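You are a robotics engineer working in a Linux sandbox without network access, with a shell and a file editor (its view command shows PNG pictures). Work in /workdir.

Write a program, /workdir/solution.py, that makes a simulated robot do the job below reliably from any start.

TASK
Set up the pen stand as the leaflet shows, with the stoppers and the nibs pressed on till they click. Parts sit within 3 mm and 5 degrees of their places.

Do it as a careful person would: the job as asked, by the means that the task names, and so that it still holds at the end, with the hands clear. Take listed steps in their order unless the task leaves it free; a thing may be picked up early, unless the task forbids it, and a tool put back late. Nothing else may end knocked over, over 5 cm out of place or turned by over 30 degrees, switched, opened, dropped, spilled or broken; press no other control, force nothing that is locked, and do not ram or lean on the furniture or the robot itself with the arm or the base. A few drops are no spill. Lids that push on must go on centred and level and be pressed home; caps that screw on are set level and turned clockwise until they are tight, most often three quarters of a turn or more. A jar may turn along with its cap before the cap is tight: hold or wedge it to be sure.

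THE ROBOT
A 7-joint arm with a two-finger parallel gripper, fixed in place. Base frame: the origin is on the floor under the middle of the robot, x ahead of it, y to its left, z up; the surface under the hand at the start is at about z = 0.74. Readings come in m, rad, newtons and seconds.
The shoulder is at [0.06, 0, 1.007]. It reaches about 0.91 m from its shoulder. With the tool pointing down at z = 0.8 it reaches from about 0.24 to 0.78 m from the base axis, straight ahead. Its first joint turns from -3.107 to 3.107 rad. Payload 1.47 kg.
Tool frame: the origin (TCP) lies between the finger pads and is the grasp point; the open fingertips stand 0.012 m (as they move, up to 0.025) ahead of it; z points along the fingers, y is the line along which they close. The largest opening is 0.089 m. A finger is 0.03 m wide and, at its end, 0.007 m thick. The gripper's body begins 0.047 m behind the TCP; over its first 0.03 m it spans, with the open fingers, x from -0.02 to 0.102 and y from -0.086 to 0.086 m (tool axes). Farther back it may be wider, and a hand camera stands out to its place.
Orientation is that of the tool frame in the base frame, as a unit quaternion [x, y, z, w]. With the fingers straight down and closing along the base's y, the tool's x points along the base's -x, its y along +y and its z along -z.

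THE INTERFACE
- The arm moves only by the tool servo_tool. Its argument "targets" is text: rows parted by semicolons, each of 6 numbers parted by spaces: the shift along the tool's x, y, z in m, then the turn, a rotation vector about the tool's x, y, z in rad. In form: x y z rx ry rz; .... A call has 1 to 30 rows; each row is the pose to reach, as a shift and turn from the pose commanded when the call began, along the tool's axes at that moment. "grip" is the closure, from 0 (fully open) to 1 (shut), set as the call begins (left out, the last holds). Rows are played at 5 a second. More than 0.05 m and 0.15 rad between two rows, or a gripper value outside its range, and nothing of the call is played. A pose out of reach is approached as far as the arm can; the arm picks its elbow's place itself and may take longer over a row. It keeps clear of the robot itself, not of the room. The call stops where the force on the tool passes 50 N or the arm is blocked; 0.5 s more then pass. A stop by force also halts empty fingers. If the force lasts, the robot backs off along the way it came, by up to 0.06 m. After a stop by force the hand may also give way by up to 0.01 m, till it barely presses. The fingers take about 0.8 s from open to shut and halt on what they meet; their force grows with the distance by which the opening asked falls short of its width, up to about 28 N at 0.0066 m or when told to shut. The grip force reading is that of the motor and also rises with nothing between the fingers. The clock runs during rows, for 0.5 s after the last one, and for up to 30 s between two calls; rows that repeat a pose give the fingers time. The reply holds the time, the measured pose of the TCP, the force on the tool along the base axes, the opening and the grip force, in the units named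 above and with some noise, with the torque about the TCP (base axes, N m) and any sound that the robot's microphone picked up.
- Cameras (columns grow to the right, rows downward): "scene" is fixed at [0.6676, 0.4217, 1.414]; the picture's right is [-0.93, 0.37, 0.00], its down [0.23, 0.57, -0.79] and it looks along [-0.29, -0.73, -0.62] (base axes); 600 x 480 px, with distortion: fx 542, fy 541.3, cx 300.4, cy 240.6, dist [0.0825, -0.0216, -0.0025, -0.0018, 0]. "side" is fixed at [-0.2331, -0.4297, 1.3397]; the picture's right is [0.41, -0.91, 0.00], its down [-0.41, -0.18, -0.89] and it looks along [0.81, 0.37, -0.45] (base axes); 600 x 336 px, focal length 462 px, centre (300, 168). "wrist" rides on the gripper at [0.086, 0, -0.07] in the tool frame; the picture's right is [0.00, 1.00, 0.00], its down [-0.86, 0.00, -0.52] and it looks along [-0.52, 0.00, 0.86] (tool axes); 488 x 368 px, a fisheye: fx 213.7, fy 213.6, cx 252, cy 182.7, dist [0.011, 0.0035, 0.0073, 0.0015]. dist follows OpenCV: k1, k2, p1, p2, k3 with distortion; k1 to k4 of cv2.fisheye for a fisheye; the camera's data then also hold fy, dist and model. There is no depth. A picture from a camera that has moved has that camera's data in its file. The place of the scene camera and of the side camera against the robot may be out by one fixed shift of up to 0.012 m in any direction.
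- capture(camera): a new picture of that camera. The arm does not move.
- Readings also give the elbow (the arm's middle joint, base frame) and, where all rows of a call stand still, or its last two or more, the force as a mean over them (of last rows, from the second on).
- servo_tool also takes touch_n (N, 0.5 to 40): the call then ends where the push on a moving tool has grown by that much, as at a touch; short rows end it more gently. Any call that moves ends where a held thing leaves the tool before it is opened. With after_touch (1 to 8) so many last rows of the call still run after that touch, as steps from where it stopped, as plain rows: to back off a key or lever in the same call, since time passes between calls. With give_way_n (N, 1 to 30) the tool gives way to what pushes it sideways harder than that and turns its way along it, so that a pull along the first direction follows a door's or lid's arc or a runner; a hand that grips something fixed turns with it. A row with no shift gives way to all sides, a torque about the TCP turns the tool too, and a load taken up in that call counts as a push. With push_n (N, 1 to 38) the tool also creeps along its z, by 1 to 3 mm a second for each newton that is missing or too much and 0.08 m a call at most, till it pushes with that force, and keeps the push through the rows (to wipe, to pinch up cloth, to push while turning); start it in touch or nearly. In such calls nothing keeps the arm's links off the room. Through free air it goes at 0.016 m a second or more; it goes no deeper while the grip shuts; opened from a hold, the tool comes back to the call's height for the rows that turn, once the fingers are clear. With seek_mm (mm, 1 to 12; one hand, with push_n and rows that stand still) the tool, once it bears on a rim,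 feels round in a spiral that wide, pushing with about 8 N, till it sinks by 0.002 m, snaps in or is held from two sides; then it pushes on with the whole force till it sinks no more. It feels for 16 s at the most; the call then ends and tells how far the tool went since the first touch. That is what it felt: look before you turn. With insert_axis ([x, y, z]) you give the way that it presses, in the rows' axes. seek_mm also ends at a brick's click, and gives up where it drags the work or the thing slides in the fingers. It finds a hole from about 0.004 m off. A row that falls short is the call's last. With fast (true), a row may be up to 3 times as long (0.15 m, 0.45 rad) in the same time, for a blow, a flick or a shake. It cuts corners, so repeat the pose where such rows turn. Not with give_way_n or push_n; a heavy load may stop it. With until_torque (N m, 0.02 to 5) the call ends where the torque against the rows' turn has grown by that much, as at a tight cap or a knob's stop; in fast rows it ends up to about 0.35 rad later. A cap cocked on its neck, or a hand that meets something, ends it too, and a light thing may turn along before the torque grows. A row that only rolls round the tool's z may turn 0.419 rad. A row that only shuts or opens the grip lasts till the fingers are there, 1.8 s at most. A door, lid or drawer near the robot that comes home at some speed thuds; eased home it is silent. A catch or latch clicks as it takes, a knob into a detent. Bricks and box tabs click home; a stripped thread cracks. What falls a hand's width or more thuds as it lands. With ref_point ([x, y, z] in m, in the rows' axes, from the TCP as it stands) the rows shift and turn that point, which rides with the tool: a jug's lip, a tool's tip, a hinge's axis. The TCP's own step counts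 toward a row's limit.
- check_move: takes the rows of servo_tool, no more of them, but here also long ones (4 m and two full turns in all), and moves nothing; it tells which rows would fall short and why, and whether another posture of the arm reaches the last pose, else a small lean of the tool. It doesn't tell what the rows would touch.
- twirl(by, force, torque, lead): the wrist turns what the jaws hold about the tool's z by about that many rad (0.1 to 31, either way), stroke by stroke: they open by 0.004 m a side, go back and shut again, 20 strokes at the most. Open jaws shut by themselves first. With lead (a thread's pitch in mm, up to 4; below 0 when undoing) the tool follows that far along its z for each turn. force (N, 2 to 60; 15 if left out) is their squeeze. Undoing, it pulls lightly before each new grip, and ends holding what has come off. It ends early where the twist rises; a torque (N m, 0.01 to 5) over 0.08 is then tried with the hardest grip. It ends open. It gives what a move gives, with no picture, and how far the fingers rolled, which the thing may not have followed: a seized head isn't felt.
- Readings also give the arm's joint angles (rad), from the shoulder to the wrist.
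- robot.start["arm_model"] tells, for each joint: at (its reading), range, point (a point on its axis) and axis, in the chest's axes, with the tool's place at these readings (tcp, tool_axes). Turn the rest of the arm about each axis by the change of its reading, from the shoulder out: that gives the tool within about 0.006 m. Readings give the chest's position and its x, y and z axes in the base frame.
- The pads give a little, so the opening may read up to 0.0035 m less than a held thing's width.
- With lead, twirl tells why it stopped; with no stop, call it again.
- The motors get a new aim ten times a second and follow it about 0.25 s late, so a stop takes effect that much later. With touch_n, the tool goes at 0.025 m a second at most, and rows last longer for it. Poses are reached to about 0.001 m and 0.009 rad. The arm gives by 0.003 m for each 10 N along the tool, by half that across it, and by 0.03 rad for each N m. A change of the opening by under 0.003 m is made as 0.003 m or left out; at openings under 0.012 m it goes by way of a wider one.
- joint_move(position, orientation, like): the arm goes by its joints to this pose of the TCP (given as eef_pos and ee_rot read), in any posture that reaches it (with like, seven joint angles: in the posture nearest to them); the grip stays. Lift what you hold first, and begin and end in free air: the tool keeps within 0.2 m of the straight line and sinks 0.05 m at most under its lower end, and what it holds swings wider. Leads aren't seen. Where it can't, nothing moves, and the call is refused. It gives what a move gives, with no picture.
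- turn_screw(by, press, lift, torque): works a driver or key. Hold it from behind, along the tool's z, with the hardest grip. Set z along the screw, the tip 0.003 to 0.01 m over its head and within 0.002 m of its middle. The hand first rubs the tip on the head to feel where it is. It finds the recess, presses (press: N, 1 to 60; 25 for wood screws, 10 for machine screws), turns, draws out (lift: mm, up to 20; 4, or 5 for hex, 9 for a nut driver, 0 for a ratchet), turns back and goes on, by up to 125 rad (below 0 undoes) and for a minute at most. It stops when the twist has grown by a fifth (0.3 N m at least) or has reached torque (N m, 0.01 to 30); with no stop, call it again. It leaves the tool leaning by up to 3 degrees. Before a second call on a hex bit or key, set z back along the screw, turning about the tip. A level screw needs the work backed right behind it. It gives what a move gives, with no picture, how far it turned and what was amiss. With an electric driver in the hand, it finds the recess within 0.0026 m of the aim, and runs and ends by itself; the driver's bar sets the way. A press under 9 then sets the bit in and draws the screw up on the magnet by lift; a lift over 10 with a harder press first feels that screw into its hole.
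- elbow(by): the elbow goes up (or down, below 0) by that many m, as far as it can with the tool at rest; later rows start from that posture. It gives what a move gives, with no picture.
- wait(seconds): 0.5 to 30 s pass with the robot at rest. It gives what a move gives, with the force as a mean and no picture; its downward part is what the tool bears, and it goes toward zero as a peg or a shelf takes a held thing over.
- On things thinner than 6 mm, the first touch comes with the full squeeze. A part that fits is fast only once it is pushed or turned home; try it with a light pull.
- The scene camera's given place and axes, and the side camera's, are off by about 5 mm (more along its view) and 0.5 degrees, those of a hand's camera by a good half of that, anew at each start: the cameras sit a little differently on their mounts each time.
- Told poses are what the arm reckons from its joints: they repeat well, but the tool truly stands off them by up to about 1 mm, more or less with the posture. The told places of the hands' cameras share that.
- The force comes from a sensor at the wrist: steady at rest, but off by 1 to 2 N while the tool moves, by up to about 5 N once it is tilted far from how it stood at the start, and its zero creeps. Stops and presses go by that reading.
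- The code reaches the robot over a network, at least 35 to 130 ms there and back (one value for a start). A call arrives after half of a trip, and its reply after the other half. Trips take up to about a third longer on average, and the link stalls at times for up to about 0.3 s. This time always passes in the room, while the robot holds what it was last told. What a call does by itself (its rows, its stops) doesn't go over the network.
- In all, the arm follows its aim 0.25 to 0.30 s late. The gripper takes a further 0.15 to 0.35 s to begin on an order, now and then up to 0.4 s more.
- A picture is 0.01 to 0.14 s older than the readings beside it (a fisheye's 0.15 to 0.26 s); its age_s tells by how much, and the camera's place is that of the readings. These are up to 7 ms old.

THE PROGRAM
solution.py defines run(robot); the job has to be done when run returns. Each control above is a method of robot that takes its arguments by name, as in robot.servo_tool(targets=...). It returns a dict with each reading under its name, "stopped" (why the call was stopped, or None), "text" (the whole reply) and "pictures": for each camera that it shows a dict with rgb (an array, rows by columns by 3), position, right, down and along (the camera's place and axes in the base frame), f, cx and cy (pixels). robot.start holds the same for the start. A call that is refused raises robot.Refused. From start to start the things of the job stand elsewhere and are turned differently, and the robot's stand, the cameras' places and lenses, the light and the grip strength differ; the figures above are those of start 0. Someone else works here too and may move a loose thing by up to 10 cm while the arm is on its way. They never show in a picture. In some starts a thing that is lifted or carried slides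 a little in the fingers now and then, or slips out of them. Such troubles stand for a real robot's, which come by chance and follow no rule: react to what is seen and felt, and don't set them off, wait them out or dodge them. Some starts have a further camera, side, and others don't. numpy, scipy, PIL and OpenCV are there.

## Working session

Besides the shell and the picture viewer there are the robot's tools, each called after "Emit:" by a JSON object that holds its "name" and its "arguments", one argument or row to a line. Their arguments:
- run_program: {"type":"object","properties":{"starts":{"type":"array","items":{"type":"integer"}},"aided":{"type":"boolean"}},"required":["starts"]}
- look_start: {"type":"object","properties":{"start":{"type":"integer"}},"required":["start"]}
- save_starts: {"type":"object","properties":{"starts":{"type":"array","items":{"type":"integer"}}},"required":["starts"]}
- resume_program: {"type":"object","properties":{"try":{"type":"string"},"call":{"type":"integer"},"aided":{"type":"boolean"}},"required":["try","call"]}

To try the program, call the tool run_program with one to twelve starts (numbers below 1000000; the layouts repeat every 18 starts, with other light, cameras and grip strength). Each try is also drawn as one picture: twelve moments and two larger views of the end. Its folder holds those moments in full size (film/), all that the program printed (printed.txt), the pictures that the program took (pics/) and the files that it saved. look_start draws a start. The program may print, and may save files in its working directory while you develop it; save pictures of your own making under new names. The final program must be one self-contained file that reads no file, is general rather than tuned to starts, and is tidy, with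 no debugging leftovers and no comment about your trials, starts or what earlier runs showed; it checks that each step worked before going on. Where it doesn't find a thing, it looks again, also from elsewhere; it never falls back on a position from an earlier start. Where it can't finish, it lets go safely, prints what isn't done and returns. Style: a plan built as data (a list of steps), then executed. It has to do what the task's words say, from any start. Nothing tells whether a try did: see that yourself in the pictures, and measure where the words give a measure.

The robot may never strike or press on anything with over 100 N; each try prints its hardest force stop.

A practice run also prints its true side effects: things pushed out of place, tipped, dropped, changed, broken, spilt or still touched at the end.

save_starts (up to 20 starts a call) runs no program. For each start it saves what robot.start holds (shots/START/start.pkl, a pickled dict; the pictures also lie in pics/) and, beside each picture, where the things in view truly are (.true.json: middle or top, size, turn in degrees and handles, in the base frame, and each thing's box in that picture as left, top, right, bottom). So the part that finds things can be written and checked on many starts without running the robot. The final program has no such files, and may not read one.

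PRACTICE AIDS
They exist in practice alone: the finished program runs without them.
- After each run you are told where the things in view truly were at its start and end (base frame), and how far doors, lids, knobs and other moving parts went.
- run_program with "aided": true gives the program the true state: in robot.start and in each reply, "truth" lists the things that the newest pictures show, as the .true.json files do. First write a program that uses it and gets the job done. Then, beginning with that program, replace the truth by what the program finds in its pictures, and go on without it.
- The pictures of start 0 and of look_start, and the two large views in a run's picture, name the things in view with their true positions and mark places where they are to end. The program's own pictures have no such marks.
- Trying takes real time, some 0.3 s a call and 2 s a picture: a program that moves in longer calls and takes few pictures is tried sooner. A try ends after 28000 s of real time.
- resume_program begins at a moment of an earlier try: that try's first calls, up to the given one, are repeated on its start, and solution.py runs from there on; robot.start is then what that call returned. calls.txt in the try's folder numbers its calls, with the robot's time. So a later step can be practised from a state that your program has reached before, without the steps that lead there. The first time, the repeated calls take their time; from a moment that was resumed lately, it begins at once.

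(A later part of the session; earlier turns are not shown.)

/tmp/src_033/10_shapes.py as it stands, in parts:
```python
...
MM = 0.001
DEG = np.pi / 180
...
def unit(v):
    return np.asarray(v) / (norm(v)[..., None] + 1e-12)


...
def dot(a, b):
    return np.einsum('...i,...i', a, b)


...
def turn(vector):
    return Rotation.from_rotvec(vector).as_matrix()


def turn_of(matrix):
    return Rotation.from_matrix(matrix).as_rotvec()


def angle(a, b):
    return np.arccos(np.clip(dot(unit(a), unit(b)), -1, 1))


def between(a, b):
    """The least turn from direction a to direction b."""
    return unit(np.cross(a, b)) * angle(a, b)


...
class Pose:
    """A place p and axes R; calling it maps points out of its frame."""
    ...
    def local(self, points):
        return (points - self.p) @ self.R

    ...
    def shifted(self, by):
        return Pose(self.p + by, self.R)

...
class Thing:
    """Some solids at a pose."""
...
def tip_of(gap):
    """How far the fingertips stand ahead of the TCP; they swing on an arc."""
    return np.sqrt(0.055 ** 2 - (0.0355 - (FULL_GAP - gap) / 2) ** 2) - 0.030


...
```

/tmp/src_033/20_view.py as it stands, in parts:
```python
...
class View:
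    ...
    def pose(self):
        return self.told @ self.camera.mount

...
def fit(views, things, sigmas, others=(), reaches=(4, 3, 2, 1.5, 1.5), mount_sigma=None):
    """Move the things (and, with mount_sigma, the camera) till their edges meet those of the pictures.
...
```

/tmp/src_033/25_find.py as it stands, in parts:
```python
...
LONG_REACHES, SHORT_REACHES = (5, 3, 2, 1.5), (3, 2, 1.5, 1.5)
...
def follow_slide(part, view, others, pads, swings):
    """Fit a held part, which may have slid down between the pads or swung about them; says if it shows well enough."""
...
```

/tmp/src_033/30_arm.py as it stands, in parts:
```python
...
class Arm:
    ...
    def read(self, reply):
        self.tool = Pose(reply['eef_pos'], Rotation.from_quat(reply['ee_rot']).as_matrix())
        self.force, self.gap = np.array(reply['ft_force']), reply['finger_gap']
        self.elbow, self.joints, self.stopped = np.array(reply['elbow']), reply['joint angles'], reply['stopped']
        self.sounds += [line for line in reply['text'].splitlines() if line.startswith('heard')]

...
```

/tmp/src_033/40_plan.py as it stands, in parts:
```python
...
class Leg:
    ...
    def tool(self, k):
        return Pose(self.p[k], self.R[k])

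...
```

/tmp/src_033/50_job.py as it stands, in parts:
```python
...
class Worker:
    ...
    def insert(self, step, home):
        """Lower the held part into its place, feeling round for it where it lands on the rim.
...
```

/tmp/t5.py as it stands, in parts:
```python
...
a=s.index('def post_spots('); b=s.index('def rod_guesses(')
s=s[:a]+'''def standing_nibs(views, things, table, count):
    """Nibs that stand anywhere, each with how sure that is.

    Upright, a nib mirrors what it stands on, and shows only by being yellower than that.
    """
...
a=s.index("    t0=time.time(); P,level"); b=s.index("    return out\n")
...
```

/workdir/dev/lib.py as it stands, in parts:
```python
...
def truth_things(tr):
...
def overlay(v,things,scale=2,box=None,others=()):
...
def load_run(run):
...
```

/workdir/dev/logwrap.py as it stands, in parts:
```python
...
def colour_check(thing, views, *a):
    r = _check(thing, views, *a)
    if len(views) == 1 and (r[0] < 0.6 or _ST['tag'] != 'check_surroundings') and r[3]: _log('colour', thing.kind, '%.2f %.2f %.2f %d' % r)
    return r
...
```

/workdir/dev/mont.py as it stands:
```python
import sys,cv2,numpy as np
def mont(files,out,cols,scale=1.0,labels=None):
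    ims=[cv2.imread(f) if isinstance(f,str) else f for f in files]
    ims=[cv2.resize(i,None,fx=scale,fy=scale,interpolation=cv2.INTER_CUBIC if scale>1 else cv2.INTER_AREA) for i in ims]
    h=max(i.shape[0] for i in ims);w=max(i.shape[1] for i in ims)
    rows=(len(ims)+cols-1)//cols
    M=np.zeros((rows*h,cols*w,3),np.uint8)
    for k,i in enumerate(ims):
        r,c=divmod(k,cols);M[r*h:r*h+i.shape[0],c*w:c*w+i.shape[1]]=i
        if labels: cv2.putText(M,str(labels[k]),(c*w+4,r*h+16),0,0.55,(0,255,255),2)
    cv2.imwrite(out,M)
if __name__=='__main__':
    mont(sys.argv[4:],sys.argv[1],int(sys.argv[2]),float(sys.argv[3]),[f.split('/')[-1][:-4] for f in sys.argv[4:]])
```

```bash
cd /workdir && cat src/10_shapes.py; cat dev/lib.py
```

```text
"""Set up the pen stand: inkwells, stoppers, pen holders and nibs, in the leaflet's order.

Everything is found by fitting solid models of the parts to the wrist camera's
pictures. Grasps and paths are chosen against the same models. The plan is the
list PLAN at the end of this file; run() works through it and checks each step.
"""
from collections import Counter, namedtuple
from contextlib import contextmanager
from functools import cached_property, lru_cache

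import cv2
import numpy as np
from scipy.ndimage import gaussian_filter, map_coordinates
from scipy.spatial.transform import Rotation

MM = 0.001
DEG = np.pi / 180
X, Y, Z = np.eye(3)
TABLE_Z = 0.74
GREEN, LEATHER, WOOD, DARK_WOOD, SLATE, GREY, BRASS, WHITE, RED, BLACK, HAND, PAPER = range(12)
UNLIT = {SLATE: GREY, WOOD: DARK_WOOD}


# ------------------------------------------------------------------ geometry

def unit(v):
    return np.asarray(v) / (norm(v)[..., None] + 1e-12)


def norm(v):
    return np.sqrt(dot(v, v))


def dot(a, b):
    return np.einsum('...i,...i', a, b)


def square_to(v, axis):
    return v - axis * dot(v, axis)[..., None]


def turn(vector):
    return Rotation.from_rotvec(vector).as_matrix()


def turn_of(matrix):
    return Rotation.from_matrix(matrix).as_rotvec()


def angle(a, b):
    return np.arccos(np.clip(dot(unit(a), unit(b)), -1, 1))


def between(a, b):
    """The least turn from direction a to direction b."""
    return unit(np.cross(a, b)) * angle(a, b)


def heading(v):
    return np.arctan2(v[1], v[0])


def grid(*axes):
    """All combinations of the values, one to a row."""
    return np.stack(np.meshgrid(*axes, indexing='ij'), -1).reshape(-1, len(axes))


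def ring_of(count):
    """Level directions, evenly spaced."""
    a = (np.arange(count) + 0.5) * 2 * np.pi / count
    return np.stack([np.cos(a), np.sin(a), 0 * a], 1)


class Pose:
    """A place p and axes R; calling it maps points out of its frame."""

    def __init__(self, p=(0, 0, 0), R=np.eye(3)):
        self.p, self.R = np.array(p, float), np.array(R, float)

    def __call__(self, points):
        return np.asarray(points) @ self.R.T + self.p

    def __matmul__(self, other):
        return Pose(self(other.p), self.R @ other.R)

    def local(self, points):
        return (points - self.p) @ self.R

    def inverse(self):
        return Pose(-self.p @ self.R, self.R.T)

    def shifted(self, by):
        return Pose(self.p + by, self.R)

    @property
    def axis(self):
        return self.R[:, 2]

    @property
    def tilt(self):
        return angle(self.axis, Z)


# Each solid tells how far points are from it (distance), where rays meet it and what stuff
# they meet there (hit), which edges it shows (outline), and points on its surface (skin).

def slab(origin, rays, low, high):
    """Where rays enter and leave a box."""
    step = 1 / np.where(np.abs(rays) < 1e-9, 1e-9, rays)
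    a, b = (low - origin) * step, (high - origin) * step
    return np.maximum(np.minimum(a, b).max(1), 0), np.maximum(a, b).min(1)


class Box:
    """A box between two corners, with round holes (x, y, radius, height of the floor) in its top, all in mm."""

    def __init__(self, low, high, stuff, holes=(), frame=Pose(), sharp='top sides'):
        self.low, self.high = np.array(low) * MM, np.array(high) * MM
        self.stuff, self.frame, self.holes = stuff, frame, np.array(holes) * MM
        size = self.high - self.low
        lines = []
        for k, (i, j) in enumerate(((1, 2), (0, 2), (0, 1))):
            count = int(np.clip(size[k] / (3 * MM), 3, 40))
            for a in (self.low, self.high):
                for b in (self.low, self.high):
                    if ('sides' if k == 2 else 'top' if b is self.high else 'foot') in sharp:
                        points = np.zeros((count, 3))
                        points[:, k] = self.low[k] + size[k] * np.linspace(0.06, 0.94, count)
                        points[:, i], points[:, j] = a[i], b[j]
                        lines.append((points, np.tile(np.eye(3)[k], (count, 1))))
        for x, y, radius, _ in holes:
            ring = ring_of(int(16 + 2 * radius))
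            lines.append(((ring * radius + (x, y, high[2])) * MM, np.cross(Z, ring)))
        self.lines = lines

    def distance(self, points):
        d = np.maximum(self.low - points, points - self.high)
        d = norm(np.maximum(d, 0)) + np.minimum(d.max(-1), 0)
        for x, y, radius, floor in self.holes:
            d = np.maximum(d, np.minimum(radius - norm(points[..., :2] - (x, y)), points[..., 2] - floor))
        return d

    def hit(self, origin, rays, shrink=0.0):
        enter, leave = slab(origin, rays, self.low + shrink, self.high - shrink)
        side = origin[2] + enter * rays[:, 2] < self.high[2] - shrink - 1e-5
        return np.where(enter < leave, enter, np.inf), np.where(side, UNLIT.get(self.stuff, self.stuff), self.stuff)

    def outline(self, eye):
        return self.lines

    def skin(self, spacing):
        points = grid(*(np.linspace(a, b, int(np.ceil((b - a) / spacing)) + 1) for a, b in zip(self.low, self.high)))
        return self.frame(points[self.distance(points) > -1e-6])


class Lathe:
    """A turned solid. Its profile lists (radius mm, height mm, stuff from there on, sharp)."""
    CELL, MARGIN = 0.2 * MM, 16 * MM

    def __init__(self, profile, frame=Pose()):
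        self.frame = frame
        self.rz = np.array([row[:2] for row in profile]) * MM
        (_, bottom), (radius, top) = self.rz.min(0), self.rz.max(0)
        self.low, self.high = np.array([-radius, -radius, bottom]), np.array([radius, radius, top])
        r, z = np.meshgrid(np.arange(0, radius + self.MARGIN, self.CELL),
                           np.arange(bottom - self.MARGIN, top + self.MARGIN, self.CELL), indexing='ij')
        nodes = np.stack([r, z], -1)
        gaps, inside = [], np.zeros(r.shape, bool)
        for a, b in zip(self.rz[:-1], self.rz[1:]):
            along = np.clip((nodes - a) @ (b - a) / ((b - a) @ (b - a)), 0, 1)
            gaps.append(norm(nodes - a - along[..., None] * (b - a)))
            if a[1] != b[1]:
                inside ^= ((a[1] > z) != (b[1] > z)) & (r < a[0] + (z - a[1]) * (b[0] - a[0]) / (b[1] - a[1]))
        self.field = np.min(gaps, 0) * np.where(inside, -1, 1)
        self.stuffs = np.array([row[2] for row in profile])[np.argmin(gaps, 0)]
        self.lines = []
        for r, z, _, sharp in profile:
            if sharp:
                ring = ring_of(int(16 + 2 * r))
                self.lines.append(((ring * r + Z * z) * MM, np.cross(Z, ring)))

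    def cells(self, points):
        i = np.hypot(points[..., 0], points[..., 1]) / self.CELL
        j = (points[..., 2] - self.low[2] + self.MARGIN) / self.CELL
        ci, cj = np.minimum(i, self.field.shape[0] - 1), np.clip(j, 0, self.field.shape[1] - 1)
        return ((ci + 0.5).astype(int), (cj + 0.5).astype(int)), np.hypot(i - ci, j - cj) * self.CELL

    def distance(self, points):
        cell, beyond = self.cells(points)
        d = self.field[cell]
        return np.where(beyond > 0, np.hypot(d, beyond), d)

    def hit(self, origin, rays, shrink=0.0):
        depth, stuff = np.full(len(rays), np.inf), np.zeros(len(rays), int)
        enter, leave = slab(origin, rays, self.low, self.high)
        k = np.flatnonzero(enter < leave)
        if len(k):
            t = enter[k, None] + (leave - enter)[k, None] * np.linspace(0, 1, 40)
            points = origin + t[..., None] * rays[k, None]
            solid = self.distance(points) < -shrink
            rows, first = np.arange(len(k)), solid.argmax(1)
            depth[k] = np.where(solid.any(1), t[rows, first], np.inf)
            stuff[k] = self.stuffs[self.cells(points[rows, first])[0]]
        return depth, stuff

    def outline(self, eye):
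        lines = list(self.lines)
        reach, bearing = np.hypot(eye[0], eye[1]) + 1e-9, heading(eye)
        for a, b in zip(self.rz[:-1], self.rz[1:]):
            dr, dz = b - a
            if dz < 1.9 * MM:
                continue
            cosine = (a[0] + dr * (eye[2] - a[1]) / dz) / reach
            if abs(cosine) < 0.97:
                count = max(2, int(dz / (1.6 * MM)))
                rz = a + (b - a) * ((np.arange(count) + 0.5) / count)[:, None]
                for side in (-1, 1):
                    phi = bearing + side * np.arccos(cosine)
                    out = np.array([np.cos(phi), np.sin(phi), 0])
                    lines.append((rz[:, :1] * out + rz[:, 1:] * Z, np.tile(unit(dr * out + dz * Z), (count, 1))))
        return lines

    def skin(self, spacing):
        rz = np.vstack([np.linspace(a, b, int(norm(b - a) / spacing) + 1, endpoint=False)
                        for a, b in zip(self.rz[:-1], self.rz[1:])])
        return np.vstack([ring_of(1 + int(2 * np.pi * r / spacing)) * r + z * Z for r, z in rz])


class NibTube(Lathe):
    """A tube whose upper part is cut away to a point on its -y side."""
    RADIUS, SHOULDER, LENGTH = 3.8 * MM, 20 * MM, 38 * MM

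    def __init__(self):
        r, top = self.RADIUS / MM, self.LENGTH / MM
        super().__init__([(0, 0, BRASS, 0), (r, 0, BRASS, 1), (r, top, BRASS, 0), (0, top, BRASS, 0)])
        z = np.linspace(self.SHOULDER + 0.2 * MM, self.LENGTH - 0.3 * MM, 18)
        for side in (-1, 1):
            points = np.stack([side * np.sqrt(self.RADIUS ** 2 - self.cut(z) ** 2), self.cut(z), z], 1)
            self.lines.append((points, unit(np.gradient(points, axis=0))))

    def cut(self, z):
        return self.RADIUS * (2 * ((self.LENGTH - np.clip(z, 0, self.LENGTH)) / (self.LENGTH - self.SHOULDER)) ** 2 - 1)

    def distance(self, points):
        return np.maximum(super().distance(points), 0.8 * (points[..., 1] - self.cut(points[..., 2])))

    def outline(self, eye):
        return [(p[self.distance(p) < 0.3 * MM], t[self.distance(p) < 0.3 * MM]) for p, t in super().outline(eye)]


class Thing:
    """Some solids at a pose."""

    def __init__(self, kind, pose, solids=None):
        self.kind, self.pose = kind, pose
        self.solids = solids or MODELS[kind]

    @property
    def middle(self):
        return self.pose(self.solids[0].frame((self.solids[0].low + self.solids[0].high) / 2))

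    @property
    def standing(self):
        return abs(self.pose.axis[2]) > np.cos(30 * DEG)

    @property
    def radius(self):
        """That of a ball about the middle which holds the thing."""
        return norm(self.solids[0].high - self.solids[0].low) / 2 + 0.02 * (len(self.solids) > 1)

    def distance(self, points):
        return np.min([s.distance((self.pose @ s.frame).local(points)) for s in self.solids], 0)

    def outline(self, eye):
        """Points on the edges that show from the eye, with the edges' directions."""
        points, tangents = [], []
        for solid in self.solids:
            frame = self.pose @ solid.frame
            for p, t in solid.outline(frame.local(eye)):
                points.append(frame(p))
                tangents.append(t @ frame.R.T)
        return np.vstack(points), np.vstack(tangents)


def cast(things, eye, rays, shrink=0.0):
    """The depth and the stuff that each ray meets first; the table lies under everything."""
    depth = (TABLE_Z - shrink - eye[2]) / np.minimum(rays[:, 2], -1e-3)
    stuff = np.full(len(rays), GREEN)
    for thing in things:
        for solid in thing.solids:
            frame = thing.pose @ solid.frame
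            d, s = solid.hit(frame.local(eye), rays @ frame.R, shrink)
            nearer = d < depth
            depth, stuff = np.where(nearer, d, depth), np.where(nearer, s, stuff)
    return depth, stuff


# -------------------------------------------------------------------- models

# The shapes of the things, in mm, each in its own frame.
WELLS = [(-30, -16), (30, -16)]
SOCKETS = [(-64, 30), (64, 30)]
RACK = {'nib': [(0, -75, 30), (0, -25, 30)], 'black holder': [(0, 25, 6)], 'red holder': [(0, 75, 6)]}
WELL_FLOOR, SLATE_TOP, BLOCK_TOP = 10, 24, 30
SOCKET = [(0, 24, BRASS, 0), (10.9, 24, BRASS, 1), (10.9, 25.8, BRASS, 0), (8.1, 28, BRASS, 0), (8.1, 53, BRASS, 0),
          (9.7, 57, BRASS, 0), (9.7, 58, BRASS, 1), (7.7, 58, BRASS, 1), (5.2, 50, BRASS, 0), (5.2, 26, BRASS, 0),
          (0, 26, BRASS, 0)]
LEAFLET_LEAN = 30 * DEG


def holder(stuff):
    return [Lathe([(0, 0, stuff, 0), (4.4, 0, stuff, 1), (4.4, 30, stuff, 0), (5.6, 80, stuff, 0),
                   (5.3, 104.2, BRASS, 0), (6, 104.3, BRASS, 1), (6, 120.6, BRASS, 1), (2.7, 120.6, BRASS, 0),
                   (2.7, 128.4, BRASS, 1), (2, 129, BRASS, 0), (0, 129, BRASS, 0)])]


MODELS = {
    'board': [Box((-193.9, -128.9, 0), (193.9, 128.9, 9.9), WOOD, sharp='top'),
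              Box((-186.9, -121.9, 0), (186.9, 121.9, 10), LEATHER, sharp='top')],
    'base': [Box((-85, -55, 0), (85, 55, 6), GREY, sharp=''),
             Box((-82, -52, 0), (82, 52, SLATE_TOP), SLATE, [(x, y, 17.4, WELL_FLOOR) for x, y in WELLS], sharp='top')]
            + [Lathe(SOCKET, Pose((x * MM, y * MM, 0))) for x, y in SOCKETS],
    'block': [Box((-22.1, -98, 0), (22.1, 98, BLOCK_TOP), WOOD)],
    'leaflet': [Box((-212, 0, 0), (212, 3, 306), PAPER, frame=Pose(R=turn(-LEAFLET_LEAN * X)), sharp='top sides foot')],
    'inkwell': [Lathe([(0, 0, WHITE, 0), (15.7, 0, WHITE, 0), (16.9, 1.2, WHITE, 1), (16.9, 15, WHITE, 0),
                       (21, 17.4, WHITE, 1), (21, 21.7, WHITE, 1), (21, 25.5, WHITE, 1), (20.9, 28, WHITE, 0),
                       (20, 32.2, WHITE, 1), (18, 33, WHITE, 0), (10.3, 33, WHITE, 0), (9.6, 32.8, GREY, 1),
                       (9.6, 5, GREY, 0), (0, 5, GREY, 0)])],
    'stopper': [Lathe([(0, 0, WOOD, 0), (9, 0, WOOD, 1), (9.8, 1.2, WOOD, 0), (9.8, 7, BRASS, 0), (14.6, 7, BRASS, 1),
                       (14.6, 10.2, BRASS, 1), (4.8, 12, BRASS, 0), (4.8, 15, BRASS, 0), (7.4, 17.2, BRASS, 1),
                       (7.4, 26.4, BRASS, 1), (4, 27.8, BRASS, 0), (0, 28, BRASS, 0)])],
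    'black holder': holder(BLACK),
    'red holder': holder(RED),
    'nib': [NibTube()],
}

FULL_GAP = 0.0889
PAD = 16


def tip_of(gap):
    """How far the fingertips stand ahead of the TCP; they swing on an arc."""
    return np.sqrt(0.055 ** 2 - (0.0355 - (FULL_GAP - gap) / 2) ** 2) - 0.030


def fingers(gap, grow=0):
    """The boxes of both fingers and their links, in the tool frame."""
    y, z = gap / 2 / MM, tip_of(gap) / MM
    boxes = []
    for low, high in (((-PAD, y, z - 45), (PAD, y + 7, z)), ((-9, y + 7, z - 45), (9, y + 13.5, z - 9)),
                      ((-PAD, y, z - 62), (PAD, y + 20, z - 40)), ((-9, y, z - 95), (9, y + 42, z - 55))):
        for side in (0, np.pi):
            boxes.append(Box(np.array(low) - grow, np.array(high) + grow, HAND, frame=Pose(R=turn(side * Z)), sharp=''))
    return boxes


PALM = [Box((-23, -52, -110), (23, 52, -47), HAND, sharp=''), Box((-36, -50, -190), (36, 50, -110), HAND, sharp='')]
FITTINGS = [Box((-56, -19, -120), (-23, 19, -82), HAND, sharp=''),
            Box((-14, -13, -26), (14, 13, 0), HAND, frame=Pose((0.086, 0, -0.074), turn(-31 * DEG * Y)), sharp=''),
            Box((-60, -7, -22), (-14, 7, -10), HAND, frame=Pose((0.086, 0, -0.074), turn(-31 * DEG * Y)), sharp='')]
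import glob,sys,pickle,os
sys.path.insert(0,'/workdir/dev')
for f in sorted(glob.glob('/workdir/src/*.py')): exec(compile(open(f).read(),f,'exec'))
from mont import mont
np.set_printoptions(precision=4,suppress=True,linewidth=170)
def wrap(a): return (a+np.pi)%(2*np.pi)-np.pi
def truth_things(tr):
    out=[]
    for t in tr:
        n=t['name']; k={'slate stand base':'base','brown desk board':'board','nib block':'block','china inkwell':'inkwell','brass stopper':'stopper','black pen holder':'black holder','red pen holder':'red holder','gilt nib':'nib','leaflet':'leaflet'}.get(n)
        if not k: continue
        R=turn(Z*t['yaw']*DEG); p=np.array(t['centre'])-Z*t['size'][2]/2
        if k=='leaflet': p=p-R[:,1]*0.0925
        th=Thing(k,Pose(p,R)); th.truth=t; out.append(th)
    return out
def load_views(run,mount=None):
    L=pickle.load(open(f'/workdir/runs/{run}/log.pkl','rb')); L=[c for c in L if c.get('cam')=='wrist']
    cam=Camera(); cam.mount=mount[0] if mount else Pose()
    A=np.vstack([np.hstack([c['R'],np.eye(3)]) for c in L]); b=np.concatenate([c['position']-c['p'] for c in L])
    x=np.linalg.solve(A.T@A+np.diag([0,0,0,1,1,1])*0.04+1e-9*np.eye(6),A.T@b)
    V=[]
    for c in L:
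        R=Rotation.from_matrix(np.stack([c['right'],c['down'],c['along']],1)).as_matrix()
        v=View(c,Pose(c['position']-x[3:],R),cam,Pose(c['p'],c['R']),c['gap']); v.tag=c['tag']; v.truth=c['truth']; v.c=c; V.append(v)
    return V,x
def overlay(v,things,scale=2,box=None,others=()):
    im=cv2.resize(v.rgb[...,::-1].astype(np.uint8),None,fx=scale,fy=scale,interpolation=cv2.INTER_CUBIC)
    for t in things:
        P,T=v.visible_edges(t,[o for o in [*things,*others] if o is not t])
        for q in v.project(P): cv2.circle(im,tuple(np.round(((q+.5)*scale-.5)*8).astype(int)),6,(0,255,0) if t.kind not in('board',) else (255,0,255),-1,cv2.LINE_AA,3)
    if box is not None:
        c=(v.project(box[0])*scale).astype(int); h=box[1]*scale
        im=cv2.copyMakeBorder(im,h,h,h,h,0)[max(c[1],0):c[1]+2*h,max(c[0],0):c[0]+2*h]
    return im
def load_run(run):
    D=pickle.load(open(f'/workdir/runs/{run}/shots.pkl','rb')); L=D['log']
    cam=Camera(); cam.mount=Pose(*D['mount']); cam.tint=D['tint']
    A=np.vstack([np.hstack([c['R'],np.eye(3)]) for c in L]); b=np.concatenate([c['position']-Pose(c['p'],c['R'])(CAMERA.p) for c in L])
    x=np.linalg.solve(A.T@A+np.diag([.5,.5,.5,.05,.05,.05]),A.T@b); V={}
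    import json; files=sorted(glob.glob(f'/workdir/runs/{run}/pics/*_wrist.png'),key=lambda f:int(f.split('/')[-1].split('_')[0]))[-len(L):]
    class Lazy(dict):
        def __missing__(s,n):
            c=next(c for c in L if c['n']==n); f=files[[e['n'] for e in L].index(n)]; assert norm(np.array(json.load(open(f[:-3]+'json'))['position'])-c['position'])<1e-3; c['rgb']=cv2.imread(f)[...,::-1]
            R=Rotation.from_matrix(np.stack([c['right'],c['down'],c['along']],1)).as_matrix()
            v=View(c,Pose(c['position']-x[3:],R),cam,Pose(c['p'],c['R']),c['gap']); v.tag=c['tag']; v.truth=c['truth']; v.n=n; v.c=c; v.tool=Pose(c['p'],c['R']); s[n]=v; return v
    V=Lazy(); V.log=L; V.cam=cam
    return V
```

```bash
cd /workdir && cat > /tmp/q.py <<'E'
import sys; sys.path.insert(0,'dev')
from lib import *
V=load_run('032_start243')
v=V[281]; print([t for t in v.truth if 'red' in t['name']])
ims=[]
for run,ns in (('032_start243',(277,281,283)),('032_start251',(441,445,447))):
    V=load_run(run)
    for n in ns: ims.append(V[n].rgb[...,::-1].astype(np.uint8))
cv2.imwrite('/tmp/a.png',np.vstack([np.hstack(ims[:3]),np.hstack(ims[3:])]))
E
timeout 200 python3 /tmp/q.py; grep -hE "^ *hold .*holder" runs/03[0-2]*/trace.txt | awk '{print}' | grep -vE "\] t[0-3] " | wc -l;  for r in runs/03[0-2]*; do grep -E "^ *(> check_seated|confirm|!).*" -A0 $r/trace.txt >/dev/null; grep -A3 -E "> insert (red|black) holder .*t([0-9]|[0-9][0-9]|1[0-4][0-9]) cpu" $r/trace.txt | grep -E "> insert" | sed "s|^|$r |" | cut -c1-100; done
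```

```text
[{'name': 'red pen holder', 'centre': [0.587, 0.086, 0.896], 'size': [0.012, 0.012, 0.129], 'yaw': -59.0, 'tilt': 8, 'foot_top_z': [0.831, 0.961]}]
319
runs/031_start229   > insert red holder (545.9 143.0 862.8)t114 cpu357
runs/031_start231   > insert black holder (615.9 301.1 857.8)t90 cpu334
runs/031_start233   > insert black holder (739.1 257.4 857.7)t90 cpu302
runs/031_start235   > insert red holder (621.5 232.7 858.1)t90 cpu475
runs/031_start239   > insert black holder (614.6 364.9 859.0)t90 cpu358
runs/032_start240   > insert black holder (683.6 -127.7 857.5)t90 cpu481
runs/032_start243   > insert red holder (596.3 62.4 860.2)t96 cpu537
runs/032_start246   > insert black holder (666.8 287.7 864.8)t108 cpu464
runs/032_start246   > insert red holder (660.7 123.2 857.7)t90 cpu543
runs/032_start251   > insert red holder (617.1 226.6 864.8)t114 cpu1047
runs/032_start252   > insert black holder (620.1 -161.3 859.0)t90 cpu503
runs/032_start255   > insert red holder (585.3 290.0 860.3)t96 cpu549
```

View /tmp/a.png

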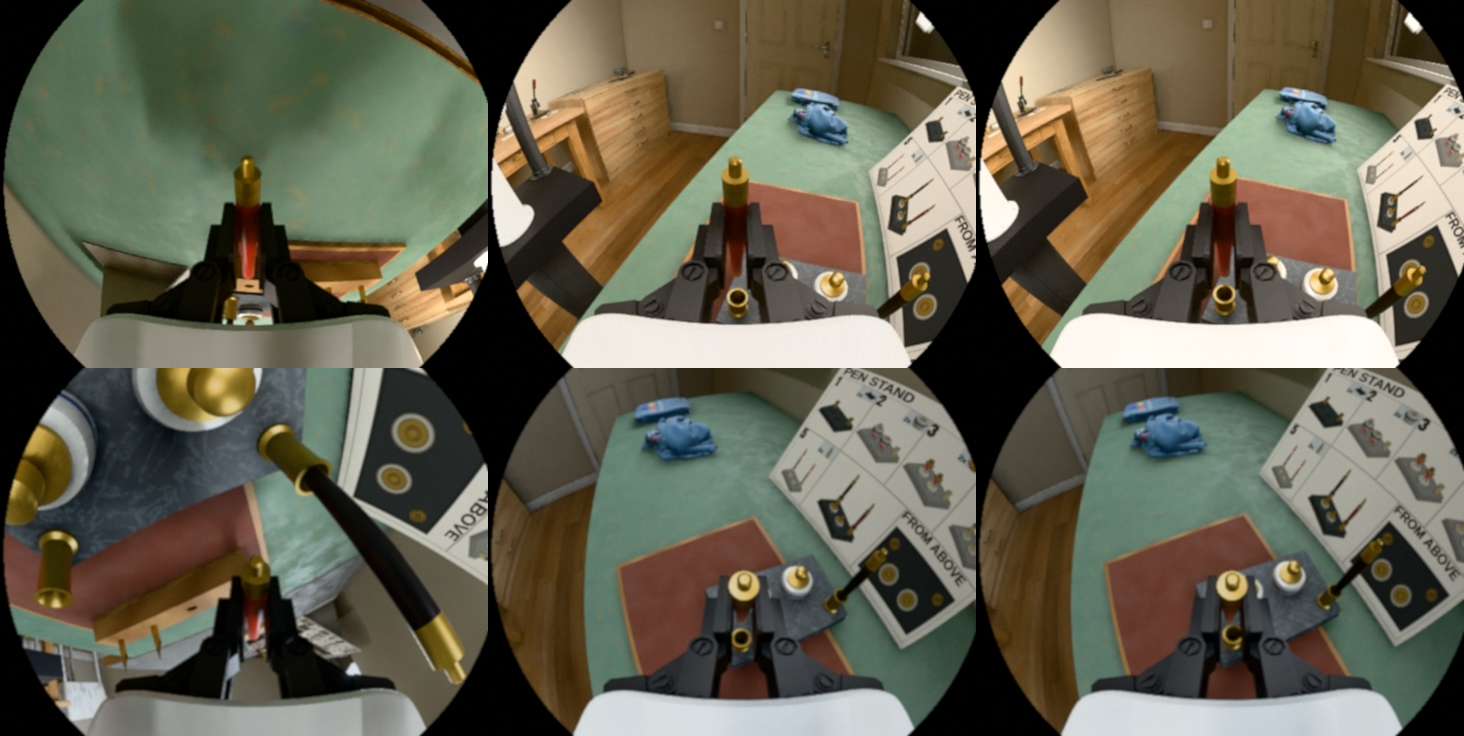

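```bash
cd /workdir && cat > dev/h1.py <<'E'
"""in-hand fit of holders that lay: replay on the captures of inspect_hold"""
import sys,re; sys.path.insert(0,'dev')
from lib import *
from multiprocessing import Pool
num=lambda s:np.array(s.split(),float)
def cases(run):
    L=open(f'runs/{run}/trace.txt').read().splitlines(); out=[]; lay=False; hold=None
    for i,l in enumerate(L):
        m=re.match(r' *> take (\w+ holder|\w+)@\(.*?\) t([\d.]+)',l)
        if m: kind=m[1]; lay='holder' in kind and float(m[2])>30; hold=None
        if lay and '> inspect_hold' in l:
            n=int(re.search(r'#(\d+) capture',L[i+1])[1])
            m=next(re.match(r' *hold \((.*?)\) \((.*?)\)',x) for x in L[i:i+12] if x.strip().startswith('hold'))
            out.append((run,kind,n,num(m[1])*MM,num(m[2])))
    return out
def one(c):
    run,kind,n,p,ax=c; V=load_run(run); v=V[n]; tool=v.tool
    tr=truth_things(v.truth); me=[t for t in tr if t.kind==kind]
    if not me: return f'{run} {n} hidden'
    me=me[0]; others=[t for t in tr if t is not me and t.truth['tilt']<5]
    part=Thing(kind,tool@Pose(p,turn(between(Z,unit(ax)))))
    pads=tool.shifted(tool.axis*(tip_of(v.c['gap'])-7*MM))
    t0,e0=part.pose.tilt/DEG,part.middle-me.truth['centre']; b=part.pose
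    ok=follow_slide(part,v,others,pads,True)
    sh=fit([v],[part],[([1e-6]*6,np.eye(3))],others,(1.5,))[0]
    cv2.imwrite(f'/tmp/h_{run}_{n}.png',overlay(v,[part],3,others=others)[380:1000,600:900])
    return '%s %d lean%3.0f truth t%3d | before t%5.1f e%s | after t%5.1f e%s swing %.1f share %.2f %s'%(run,n,180-tool.tilt/DEG,me.truth['tilt'],t0,(e0*1000).round(1),part.pose.tilt/DEG,((part.middle-me.truth['centre'])*1000).round(1),angle(b.axis,part.pose.axis)/DEG,sh,ok)
if __name__=='__main__':
    runs=[os.path.basename(r) for a in sys.argv[1:] for r in sorted(glob.glob(f'runs/{a}*'))]
    with Pool(2) as P:
        for s in P.imap(one,[c for r in runs for c in cases(r)]): print(s)
E
export OMP_NUM_THREADS=1 OPENBLAS_NUM_THREADS=1; timeout 550 python3 dev/h1.py 031 032
```

```text
031_start229 200 lean 23 truth t 89 | before t 88.7 e[-0.5  2.  -0.2] | after t 88.5 e[-0.5  2.   0.1] swing 0.2 share 0.51 True
031_start229 204 lean 66 truth t  0 | before t  0.4 e[ 0.1 -0.4 -3.3] | after t  0.4 e[ 0.3 -0.2 -3.4] swing 0.1 share 0.71 True
031_start229 206 lean 66 truth t  0 | before t  0.3 e[ 0.3 -0.7 -3.9] | after t  0.4 e[ 0.5 -0.4 -4. ] swing 0.1 share 0.66 True
031_start231 162 lean 16 truth t107 | before t105.8 e[ 0.  -0.1 -0.1] | after t106.1 e[-0.1 -0.   0.5] swing 0.3 share 0.86 True
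031_start231 165 lean  1 truth t 90 | before t 89.4 e[-0.1  0.5 -0.1] | after t 89.0 e[-0.1  0.7  0.1] swing 0.4 share 0.69 True
031_start231 180 lean  1 truth t 89 | before t 89.0 e[-1.3 -0.1 -0.3] | after t 89.1 e[-1.3  0.   0.6] swing 0.1 share 0.70 True
031_start231 184 lean 90 truth t  0 | before t  0.1 e[-0.3  0.3 -1.4] | after t  0.3 e[-0.5  0.7 -1.3] swing 0.4 share 0.83 True
031_start231 186 lean 90 truth t  0 | before t  0.1 e[-0.5  0.2 -1.1] | after t  0.8 e[-1.1  1.  -0.4] swing 0.9 share 0.78 True
031_start233 183 lean  2 truth t 88 | before t 88.6 e[ 1.2 -1.3  0.3] | after t 88.5 e[ 1.2 -1.3  0.3] swing 0.1 share 0.69 True
031_start233 187 lean 90 truth t  0 | before t  0.2 e[-0.3 -0.1 -1.8] | after t  0.3 e[-0.6  0.2 -1.3] swing 0.3 share 0.88 True
031_start233 189 lean 90 truth t  0 | before t  0.4 e[-1.   0.3 -1.3] | after t  0.2 e[-1.2  0.4 -0.9] swing 0.2 share 0.89 True
031_start235 243 lean  2 truth t 86 | before t 89.3 e[ 0.7 -1.2  2.1] | after t 89.3 e[ 0.6 -1.2  1.9] swing 0.1 share 0.73 True
031_start235 247 lean 90 truth t  3 | before t  0.2 e[-1.5  1.6 -0.6] | after t  0.5 e[-1.8  2.4 -0. ] swing 0.7 share 0.59 True
031_start235 249 lean 90 truth t  3 | before t  0.4 e[-1.1  1.6 -0.3] | after t  0.5 e[-1.3  2.3  0.1] swing 0.6 share 0.65 True
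031_start239 169 lean  1 truth t 89 | before t 89.0 e[-0.6 -0.4  0.9] | after t 89.1 e[-0.6 -0.4  0.8] swing 0.1 share 0.76 True
031_start239 174 lean 90 truth t  3 | before t  0.3 e[-0.6  0.6 -2.7] | after t  0.4 e[-0.8  0.7 -2.1] swing 0.2 share 0.59 True
031_start239 176 lean 90 truth t  3 | before t  0.2 e[-0.5  0.4 -2.8] | after t  0.3 e[-0.7  0.4 -2.2] swing 0.1 share 0.73 True
032_start240 248 lean  2 truth t 89 | before t 89.5 e[-1.1  0.   0.3] | after t 89.4 e[-1.  -0.1  0.4] swing 0.1 share 0.68 True
032_start240 251 lean  1 truth t 89 | before t 88.8 e[-0.9 -0.2  1.8] | after t 88.8 e[-0.9 -0.4  1.7] swing 0.0 share 0.73 True
032_start240 266 lean  1 truth t 90 | before t 89.0 e[-1.4  0.3 -0.9] | after t 89.2 e[-1.4  0.2 -1.1] swing 0.2 share 0.63 True
032_start240 269 lean 90 truth t  0 | before t  0.3 e[ 0.9  0.1 -1.2] | after t  0.3 e[ 0.8  0.  -0.9] swing 0.1 share 0.73 True
032_start240 271 lean 90 truth t  1 | before t  0.2 e[ 0.5  0.6 -1.7] | after t  0.2 e[ 0.5  0.4 -1.3] swing 0.2 share 0.80 True
032_start243 277 lean 12 truth t 89 | before t 96.0 e[-0.8  2.1  5.4] | after t 96.3 e[-0.8  2.1  5.7] swing 0.3 share 0.58 True
032_start243 281 lean 84 truth t  8 | before t  0.3 e[ 2.2 -4.8 -2.2] | after t  0.3 e[ 2.1 -4.8 -2. ] swing 0.0 share 0.47 True
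032_start243 283 lean 84 truth t  8 | before t  0.2 e[ 2.4 -4.5 -2.8] | after t  0.2 e[ 2.3 -4.5 -2.6] swing 0.0 share 0.50 True
032_start246 236 lean  4 truth t 68 | before t 67.9 e[-0.7 -0.4 -1.1] | after t 68.2 e[-0.4 -0.5 -0.6] swing 0.3 share 0.44 True
032_start246 240 lean 72 truth t  1 | before t  0.3 e[-1.1 -0.7 -2. ] | after t  0.2 e[-1.  -0.6 -1.4] swing 0.0 share 0.81 True
032_start246 242 lean 72 truth t  1 | before t  0.2 e[-0.8 -0.5 -1.7] | after t  0.2 e[-0.7 -0.4 -1.2] swing 0.1 share 0.71 True
032_start246 282 lean  2 truth t 88 | before t 88.7 e[ 0.6 -0.5  0.2] | after t 88.6 e[ 0.5 -0.4  0.4] swing 0.1 share 0.75 True
032_start246 285 lean 90 truth t  1 | before t  0.5 e[-0.2 -1.7 -1.8] | after t  0.2 e[ 0.1 -2.2 -1.1] swing 0.5 share 0.83 True
032_start246 287 lean 90 truth t  1 | before t  0.2 e[-0.6 -0.9 -1.7] | after t  0.6 e[-0.3 -1.6 -0.8] swing 0.7 share 0.89 True
032_start251 441 lean 36 truth t 93 | before t 92.6 e[ 0.1  1.1 -0.1] | after t 92.5 e[-0.3  1.1  0.8] swing 0.1 share 0.53 True
032_start251 445 lean 66 truth t 10 | before t  0.4 e[-1.8 -4.5  2.1] | after t  8.5 e[-1.4 -2.8  2.1] swing 8.8 share 0.50 True
032_start251 447 lean 66 truth t 11 | before t  0.2 e[-1.7 -4.8  1.6] | after t  8.9 e[-1.1 -3.2  1.7] swing 8.8 share 0.45 True
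032_start252 242 lean  1 truth t 89 | before t 89.2 e[-0.4 -0.3 -0.3] | after t 89.3 e[-0.3 -0.4 -0.3] swing 0.1 share 0.79 True
032_start252 246 lean 90 truth t  0 | before t  0.1 e[-0.1 -0.5 -2.4] | after t  0.4 e[-0.  -0.1 -1.7] swing 0.3 share 0.80 True
032_start252 248 lean 90 truth t  0 | before t  0.2 e[-0.6 -0.6 -1.8] | after t  0.4 e[-0.6 -0.3 -0.9] swing 0.3 share 0.79 True
032_start255 273 lean  8 truth t 89 | before t 89.1 e[-0.5 -1.2  0.2] | after t 89.5 e[-0.4 -1.1 -0.3] swing 0.4 share 0.69 True
032_start255 275 lean  1 truth t 89 | before t 89.0 e[-1.4 -0.9  0.1] | after t 89.6 e[-1.3 -0.9 -0.3] swing 0.5 share 0.68 True
032_start255 290 lean  5 truth t 90 | before t 89.0 e[-1.6  0.  -0.6] | after t 89.5 e[-1.5 -0.  -0.6] swing 0.5 share 0.60 True
032_start255 294 lean 84 truth t  1 | before t  0.3 e[ 0.5 -1.1 -1.9] | after t  0.3 e[ 0.5 -1.4 -1.4] swing 0.2 share 0.74 True
032_start255 296 lean 84 truth t  1 | before t  0.2 e[-0.2 -1.  -1. ] | after t  0.1 e[-0.2 -1.  -0.2] swing 0.0 share 0.76 True
```

```bash
cd /workdir && cat > dev/h2.py <<'E'
import sys,re; sys.path.insert(0,'dev')
from h1 import *
def one(c):
    run,kind,n,p,ax=c; V=load_run(run); v=V[n]; tool=v.tool
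    tr=truth_things(v.truth); me=[t for t in tr if t.kind==kind][0]; others=[t for t in tr if t is not me and t.truth['tilt']<5]
    b=tool@Pose(p,turn(between(Z,unit(ax))))
    pads=tool.shifted(tool.axis*(tip_of(v.c['gap'])-7*MM)); pivot,hinge=b.local(pads.p),pads.R[:,1]@b.R
    across = unit(np.cross(pads.R[:, 1], Z)); axes = np.stack([across, np.cross(Z, across), Z], 1)
    res=[]
    for tip in range(-15,16,3):
      for by in (-3,0,3):
        part=Thing(kind,b@Pose(pivot+by*MM*Z,turn(tip*DEG*hinge))@Pose(-pivot))
        sh=fit([v],[part],[([1.5*MM]*3+[0.03,0.03,0.03],axes)],others,SHORT_REACHES)[0]
        col=colour_check(part,[v],others)
        sw=dot(turn_of(b.R.T@part.pose.R),hinge)/DEG
        res.append((sh,col.contrast*col.pixels,sw,part.pose.tilt/DEG,tip,by,part))
    s='%s %d lean%3.0f truth t%3d before %.1f:'%(run,n,180-tool.tilt/DEG,me.truth['tilt'],b.tilt/DEG)
    for key in (lambda r:r[0],lambda r:r[1],lambda r:r[0]*r[1]):
        r=max(res,key=key); s+=' | sh%.2f g%4.0f sw%5.1f t%5.1f'%r[:4]
    return s
if __name__=='__main__':
    runs=[os.path.basename(r) for a in sys.argv[1:] for r in sorted(glob.glob(f'runs/{a}*'))]
    with Pool(2) as P:
        for s in P.imap(one,[c for r in runs for c in cases(r)]): print(s)
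E
export OMP_NUM_THREADS=1 OPENBLAS_NUM_THREADS=1; timeout 550 python3 dev/h2.py 031 032
```

```text
031_start229 200 lean 23 truth t 89 before 88.7: | sh0.64 g1088 sw  6.0 t 82.7 | sh0.57 g1349 sw  3.1 t 85.7 | sh0.57 g1349 sw  3.1 t 85.7
031_start229 204 lean 66 truth t  0 before 0.4: | sh0.77 g1240 sw  2.2 t  1.9 | sh0.77 g1240 sw  2.2 t  1.9 | sh0.77 g1240 sw  2.2 t  1.9
031_start229 206 lean 66 truth t  0 before 0.3: | sh0.71 g1261 sw  2.4 t  2.6 | sh0.71 g1261 sw  2.4 t  2.6 | sh0.71 g1261 sw  2.4 t  2.6
031_start231 162 lean 16 truth t107 before 105.8: | sh0.87 g1285 sw -0.2 t106.1 | sh0.63 g1289 sw  3.0 t102.9 | sh0.87 g1285 sw -0.2 t106.1
031_start231 165 lean  1 truth t 90 before 89.4: | sh0.83 g1112 sw  0.3 t 89.0 | sh0.51 g1269 sw -9.2 t 98.6 | sh0.83 g1112 sw  0.3 t 89.0
031_start231 180 lean  1 truth t 89 before 89.0: | sh0.80 g1811 sw  2.9 t 86.1 | sh0.44 g1898 sw-13.2 t102.2 | sh0.80 g1811 sw  2.9 t 86.1
031_start231 184 lean 90 truth t  0 before 0.1: | sh0.82 g 934 sw  0.6 t  0.4 | sh0.82 g 934 sw  0.6 t  0.4 | sh0.82 g 934 sw  0.6 t  0.4
031_start231 186 lean 90 truth t  0 before 0.1: | sh0.78 g 903 sw  0.2 t  0.1 | sh0.74 g 950 sw -5.5 t  5.6 | sh0.77 g 933 sw  3.4 t  3.3
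031_start233 183 lean  2 truth t 88 before 88.6: | sh0.85 g1599 sw  3.0 t 85.6 | sh0.81 g1653 sw  1.2 t 87.4 | sh0.85 g1599 sw  3.0 t 85.6
031_start233 187 lean 90 truth t  0 before 0.2: | sh0.88 g1448 sw  0.8 t  0.8 | sh0.88 g1448 sw  0.8 t  0.8 | sh0.88 g1448 sw  0.8 t  0.8
031_start233 189 lean 90 truth t  0 before 0.4: | sh0.90 g1267 sw  0.4 t  0.1 | sh0.81 g1305 sw -2.4 t  2.8 | sh0.90 g1267 sw  0.4 t  0.1
031_start235 243 lean  2 truth t 86 before 89.3: | sh0.87 g 912 sw  5.6 t 83.7 | sh0.65 g1162 sw -2.4 t 91.7 | sh0.86 g 923 sw  3.0 t 86.3
031_start235 247 lean 90 truth t  3 before 0.2: | sh0.81 g1685 sw  3.0 t  2.8 | sh0.67 g1686 sw  1.0 t  0.9 | sh0.81 g1685 sw  3.0 t  2.8
031_start235 249 lean 90 truth t  3 before 0.4: | sh0.78 g1700 sw  3.4 t  3.2 | sh0.78 g1700 sw  3.4 t  3.2 | sh0.78 g1700 sw  3.4 t  3.2
031_start239 169 lean  1 truth t 89 before 89.0: | sh0.91 g1594 sw  2.7 t 86.3 | sh0.91 g1594 sw  2.7 t 86.3 | sh0.91 g1594 sw  2.7 t 86.3
031_start239 174 lean 90 truth t  3 before 0.3: | sh0.86 g 793 sw  5.9 t  6.0 | sh0.83 g 807 sw  3.7 t  3.8 | sh0.86 g 793 sw  5.9 t  6.0
031_start239 176 lean 90 truth t  3 before 0.2: | sh0.87 g 885 sw  4.3 t  4.5 | sh0.79 g 915 sw  2.8 t  2.9 | sh0.87 g 885 sw  4.3 t  4.5
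032_start240 248 lean  2 truth t 89 before 89.5: | sh0.76 g2945 sw  6.8 t 82.8 | sh0.57 g3159 sw  9.2 t 80.3 | sh0.76 g2945 sw  6.8 t 82.8
032_start240 251 lean  1 truth t 89 before 88.8: | sh0.82 g2704 sw  1.7 t 87.0 | sh0.74 g2732 sw  6.1 t 82.6 | sh0.82 g2704 sw  1.7 t 87.0
032_start240 266 lean  1 truth t 90 before 89.0: | sh0.82 g1544 sw  3.0 t 85.9 | sh0.56 g1571 sw 10.9 t 78.1 | sh0.82 g1562 sw  8.4 t 80.6
032_start240 269 lean 90 truth t  0 before 0.3: | sh0.83 g1549 sw -1.7 t  1.6 | sh0.76 g1632 sw -4.7 t  4.6 | sh0.83 g1549 sw -1.7 t  1.6
032_start240 271 lean 90 truth t  1 before 0.2: | sh0.84 g1500 sw  2.4 t  2.4 | sh0.81 g1644 sw -4.7 t  4.8 | sh0.81 g1644 sw -4.7 t  4.8
032_start243 277 lean 12 truth t 89 before 96.0: | sh0.75 g1574 sw  8.5 t 87.5 | sh0.75 g1574 sw  8.5 t 87.5 | sh0.75 g1574 sw  8.5 t 87.5
032_start243 281 lean 84 truth t  8 before 0.3: | sh0.89 g1511 sw  8.7 t  8.7 | sh0.89 g1511 sw  8.7 t  8.7 | sh0.89 g1511 sw  8.7 t  8.7
032_start243 283 lean 84 truth t  8 before 0.2: | sh0.89 g1549 sw  8.7 t  8.8 | sh0.89 g1549 sw  8.7 t  8.8 | sh0.89 g1549 sw  8.7 t  8.8
032_start246 236 lean  4 truth t 68 before 67.9: | sh0.80 g1126 sw  3.0 t 64.9 | sh0.67 g1176 sw  5.0 t 62.9 | sh0.80 g1126 sw  3.0 t 64.9
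032_start246 240 lean 72 truth t  1 before 0.3: | sh0.88 g1278 sw -0.3 t  0.2 | sh0.88 g1278 sw -0.3 t  0.2 | sh0.88 g1278 sw -0.3 t  0.2
032_start246 242 lean 72 truth t  1 before 0.2: | sh0.84 g1284 sw -0.7 t  0.7 | sh0.59 g1312 sw -4.6 t  4.6 | sh0.84 g1292 sw  2.0 t  2.0
032_start246 282 lean  2 truth t 88 before 88.7: | sh0.81 g1182 sw  2.9 t 85.8 | sh0.79 g1223 sw  0.8 t 87.9 | sh0.79 g1223 sw  0.8 t 87.9
032_start246 285 lean 90 truth t  1 before 0.5: | sh0.87 g1781 sw  1.8 t  1.3 | sh0.87 g1781 sw  1.8 t  1.3 | sh0.87 g1781 sw  1.8 t  1.3
032_start246 287 lean 90 truth t  1 before 0.2: | sh0.89 g1736 sw  0.9 t  0.9 | sh0.89 g1736 sw  0.9 t  0.9 | sh0.89 g1736 sw  0.9 t  0.9
032_start251 441 lean 36 truth t 93 before 92.6: | sh0.57 g1188 sw -0.5 t 93.1 | sh0.57 g1188 sw -0.5 t 93.1 | sh0.57 g1188 sw -0.5 t 93.1
032_start251 445 lean 66 truth t 10 before 0.4: | sh0.77 g 800 sw 12.2 t 11.9 | sh0.77 g 800 sw 12.2 t 11.9 | sh0.77 g 800 sw 12.2 t 11.9
032_start251 447 lean 66 truth t 11 before 0.2: | sh0.79 g 862 sw 12.2 t 12.3 | sh0.79 g 862 sw 12.2 t 12.3 | sh0.79 g 862 sw 12.2 t 12.3
032_start252 242 lean  1 truth t 89 before 89.2: | sh0.88 g1870 sw  0.6 t 88.6 | sh0.64 g1961 sw -6.6 t 95.8 | sh0.88 g1870 sw  0.6 t 88.6
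032_start252 246 lean 90 truth t  0 before 0.1: | sh0.85 g1851 sw  0.2 t  0.3 | sh0.60 g1856 sw -9.8 t  9.7 | sh0.85 g1851 sw  0.2 t  0.3
032_start252 248 lean 90 truth t  0 before 0.2: | sh0.86 g1915 sw -0.3 t  0.3 | sh0.72 g1967 sw -4.6 t  4.6 | sh0.86 g1915 sw -0.3 t  0.3
032_start255 273 lean  8 truth t 89 before 89.1: | sh0.81 g1731 sw  2.4 t 86.8 | sh0.80 g1881 sw  3.6 t 85.6 | sh0.80 g1881 sw  3.6 t 85.6
032_start255 275 lean  1 truth t 89 before 89.0: | sh0.80 g1495 sw  5.6 t 83.4 | sh0.72 g1518 sw -0.0 t 89.0 | sh0.80 g1505 sw  3.2 t 85.9
032_start255 290 lean  5 truth t 90 before 89.0: | sh0.82 g1271 sw  3.1 t 85.9 | sh0.72 g1319 sw -0.3 t 89.3 | sh0.81 g1287 sw  3.5 t 85.5
032_start255 294 lean 84 truth t  1 before 0.3: | sh0.78 g1236 sw  2.9 t  3.0 | sh0.62 g1296 sw -6.6 t  6.5 | sh0.77 g1281 sw -1.1 t  1.1
032_start255 296 lean 84 truth t  1 before 0.2: | sh0.75 g1173 sw  3.4 t  3.5 | sh0.64 g1338 sw -4.6 t  4.6 | sh0.74 g1243 sw -0.7 t  0.6
```

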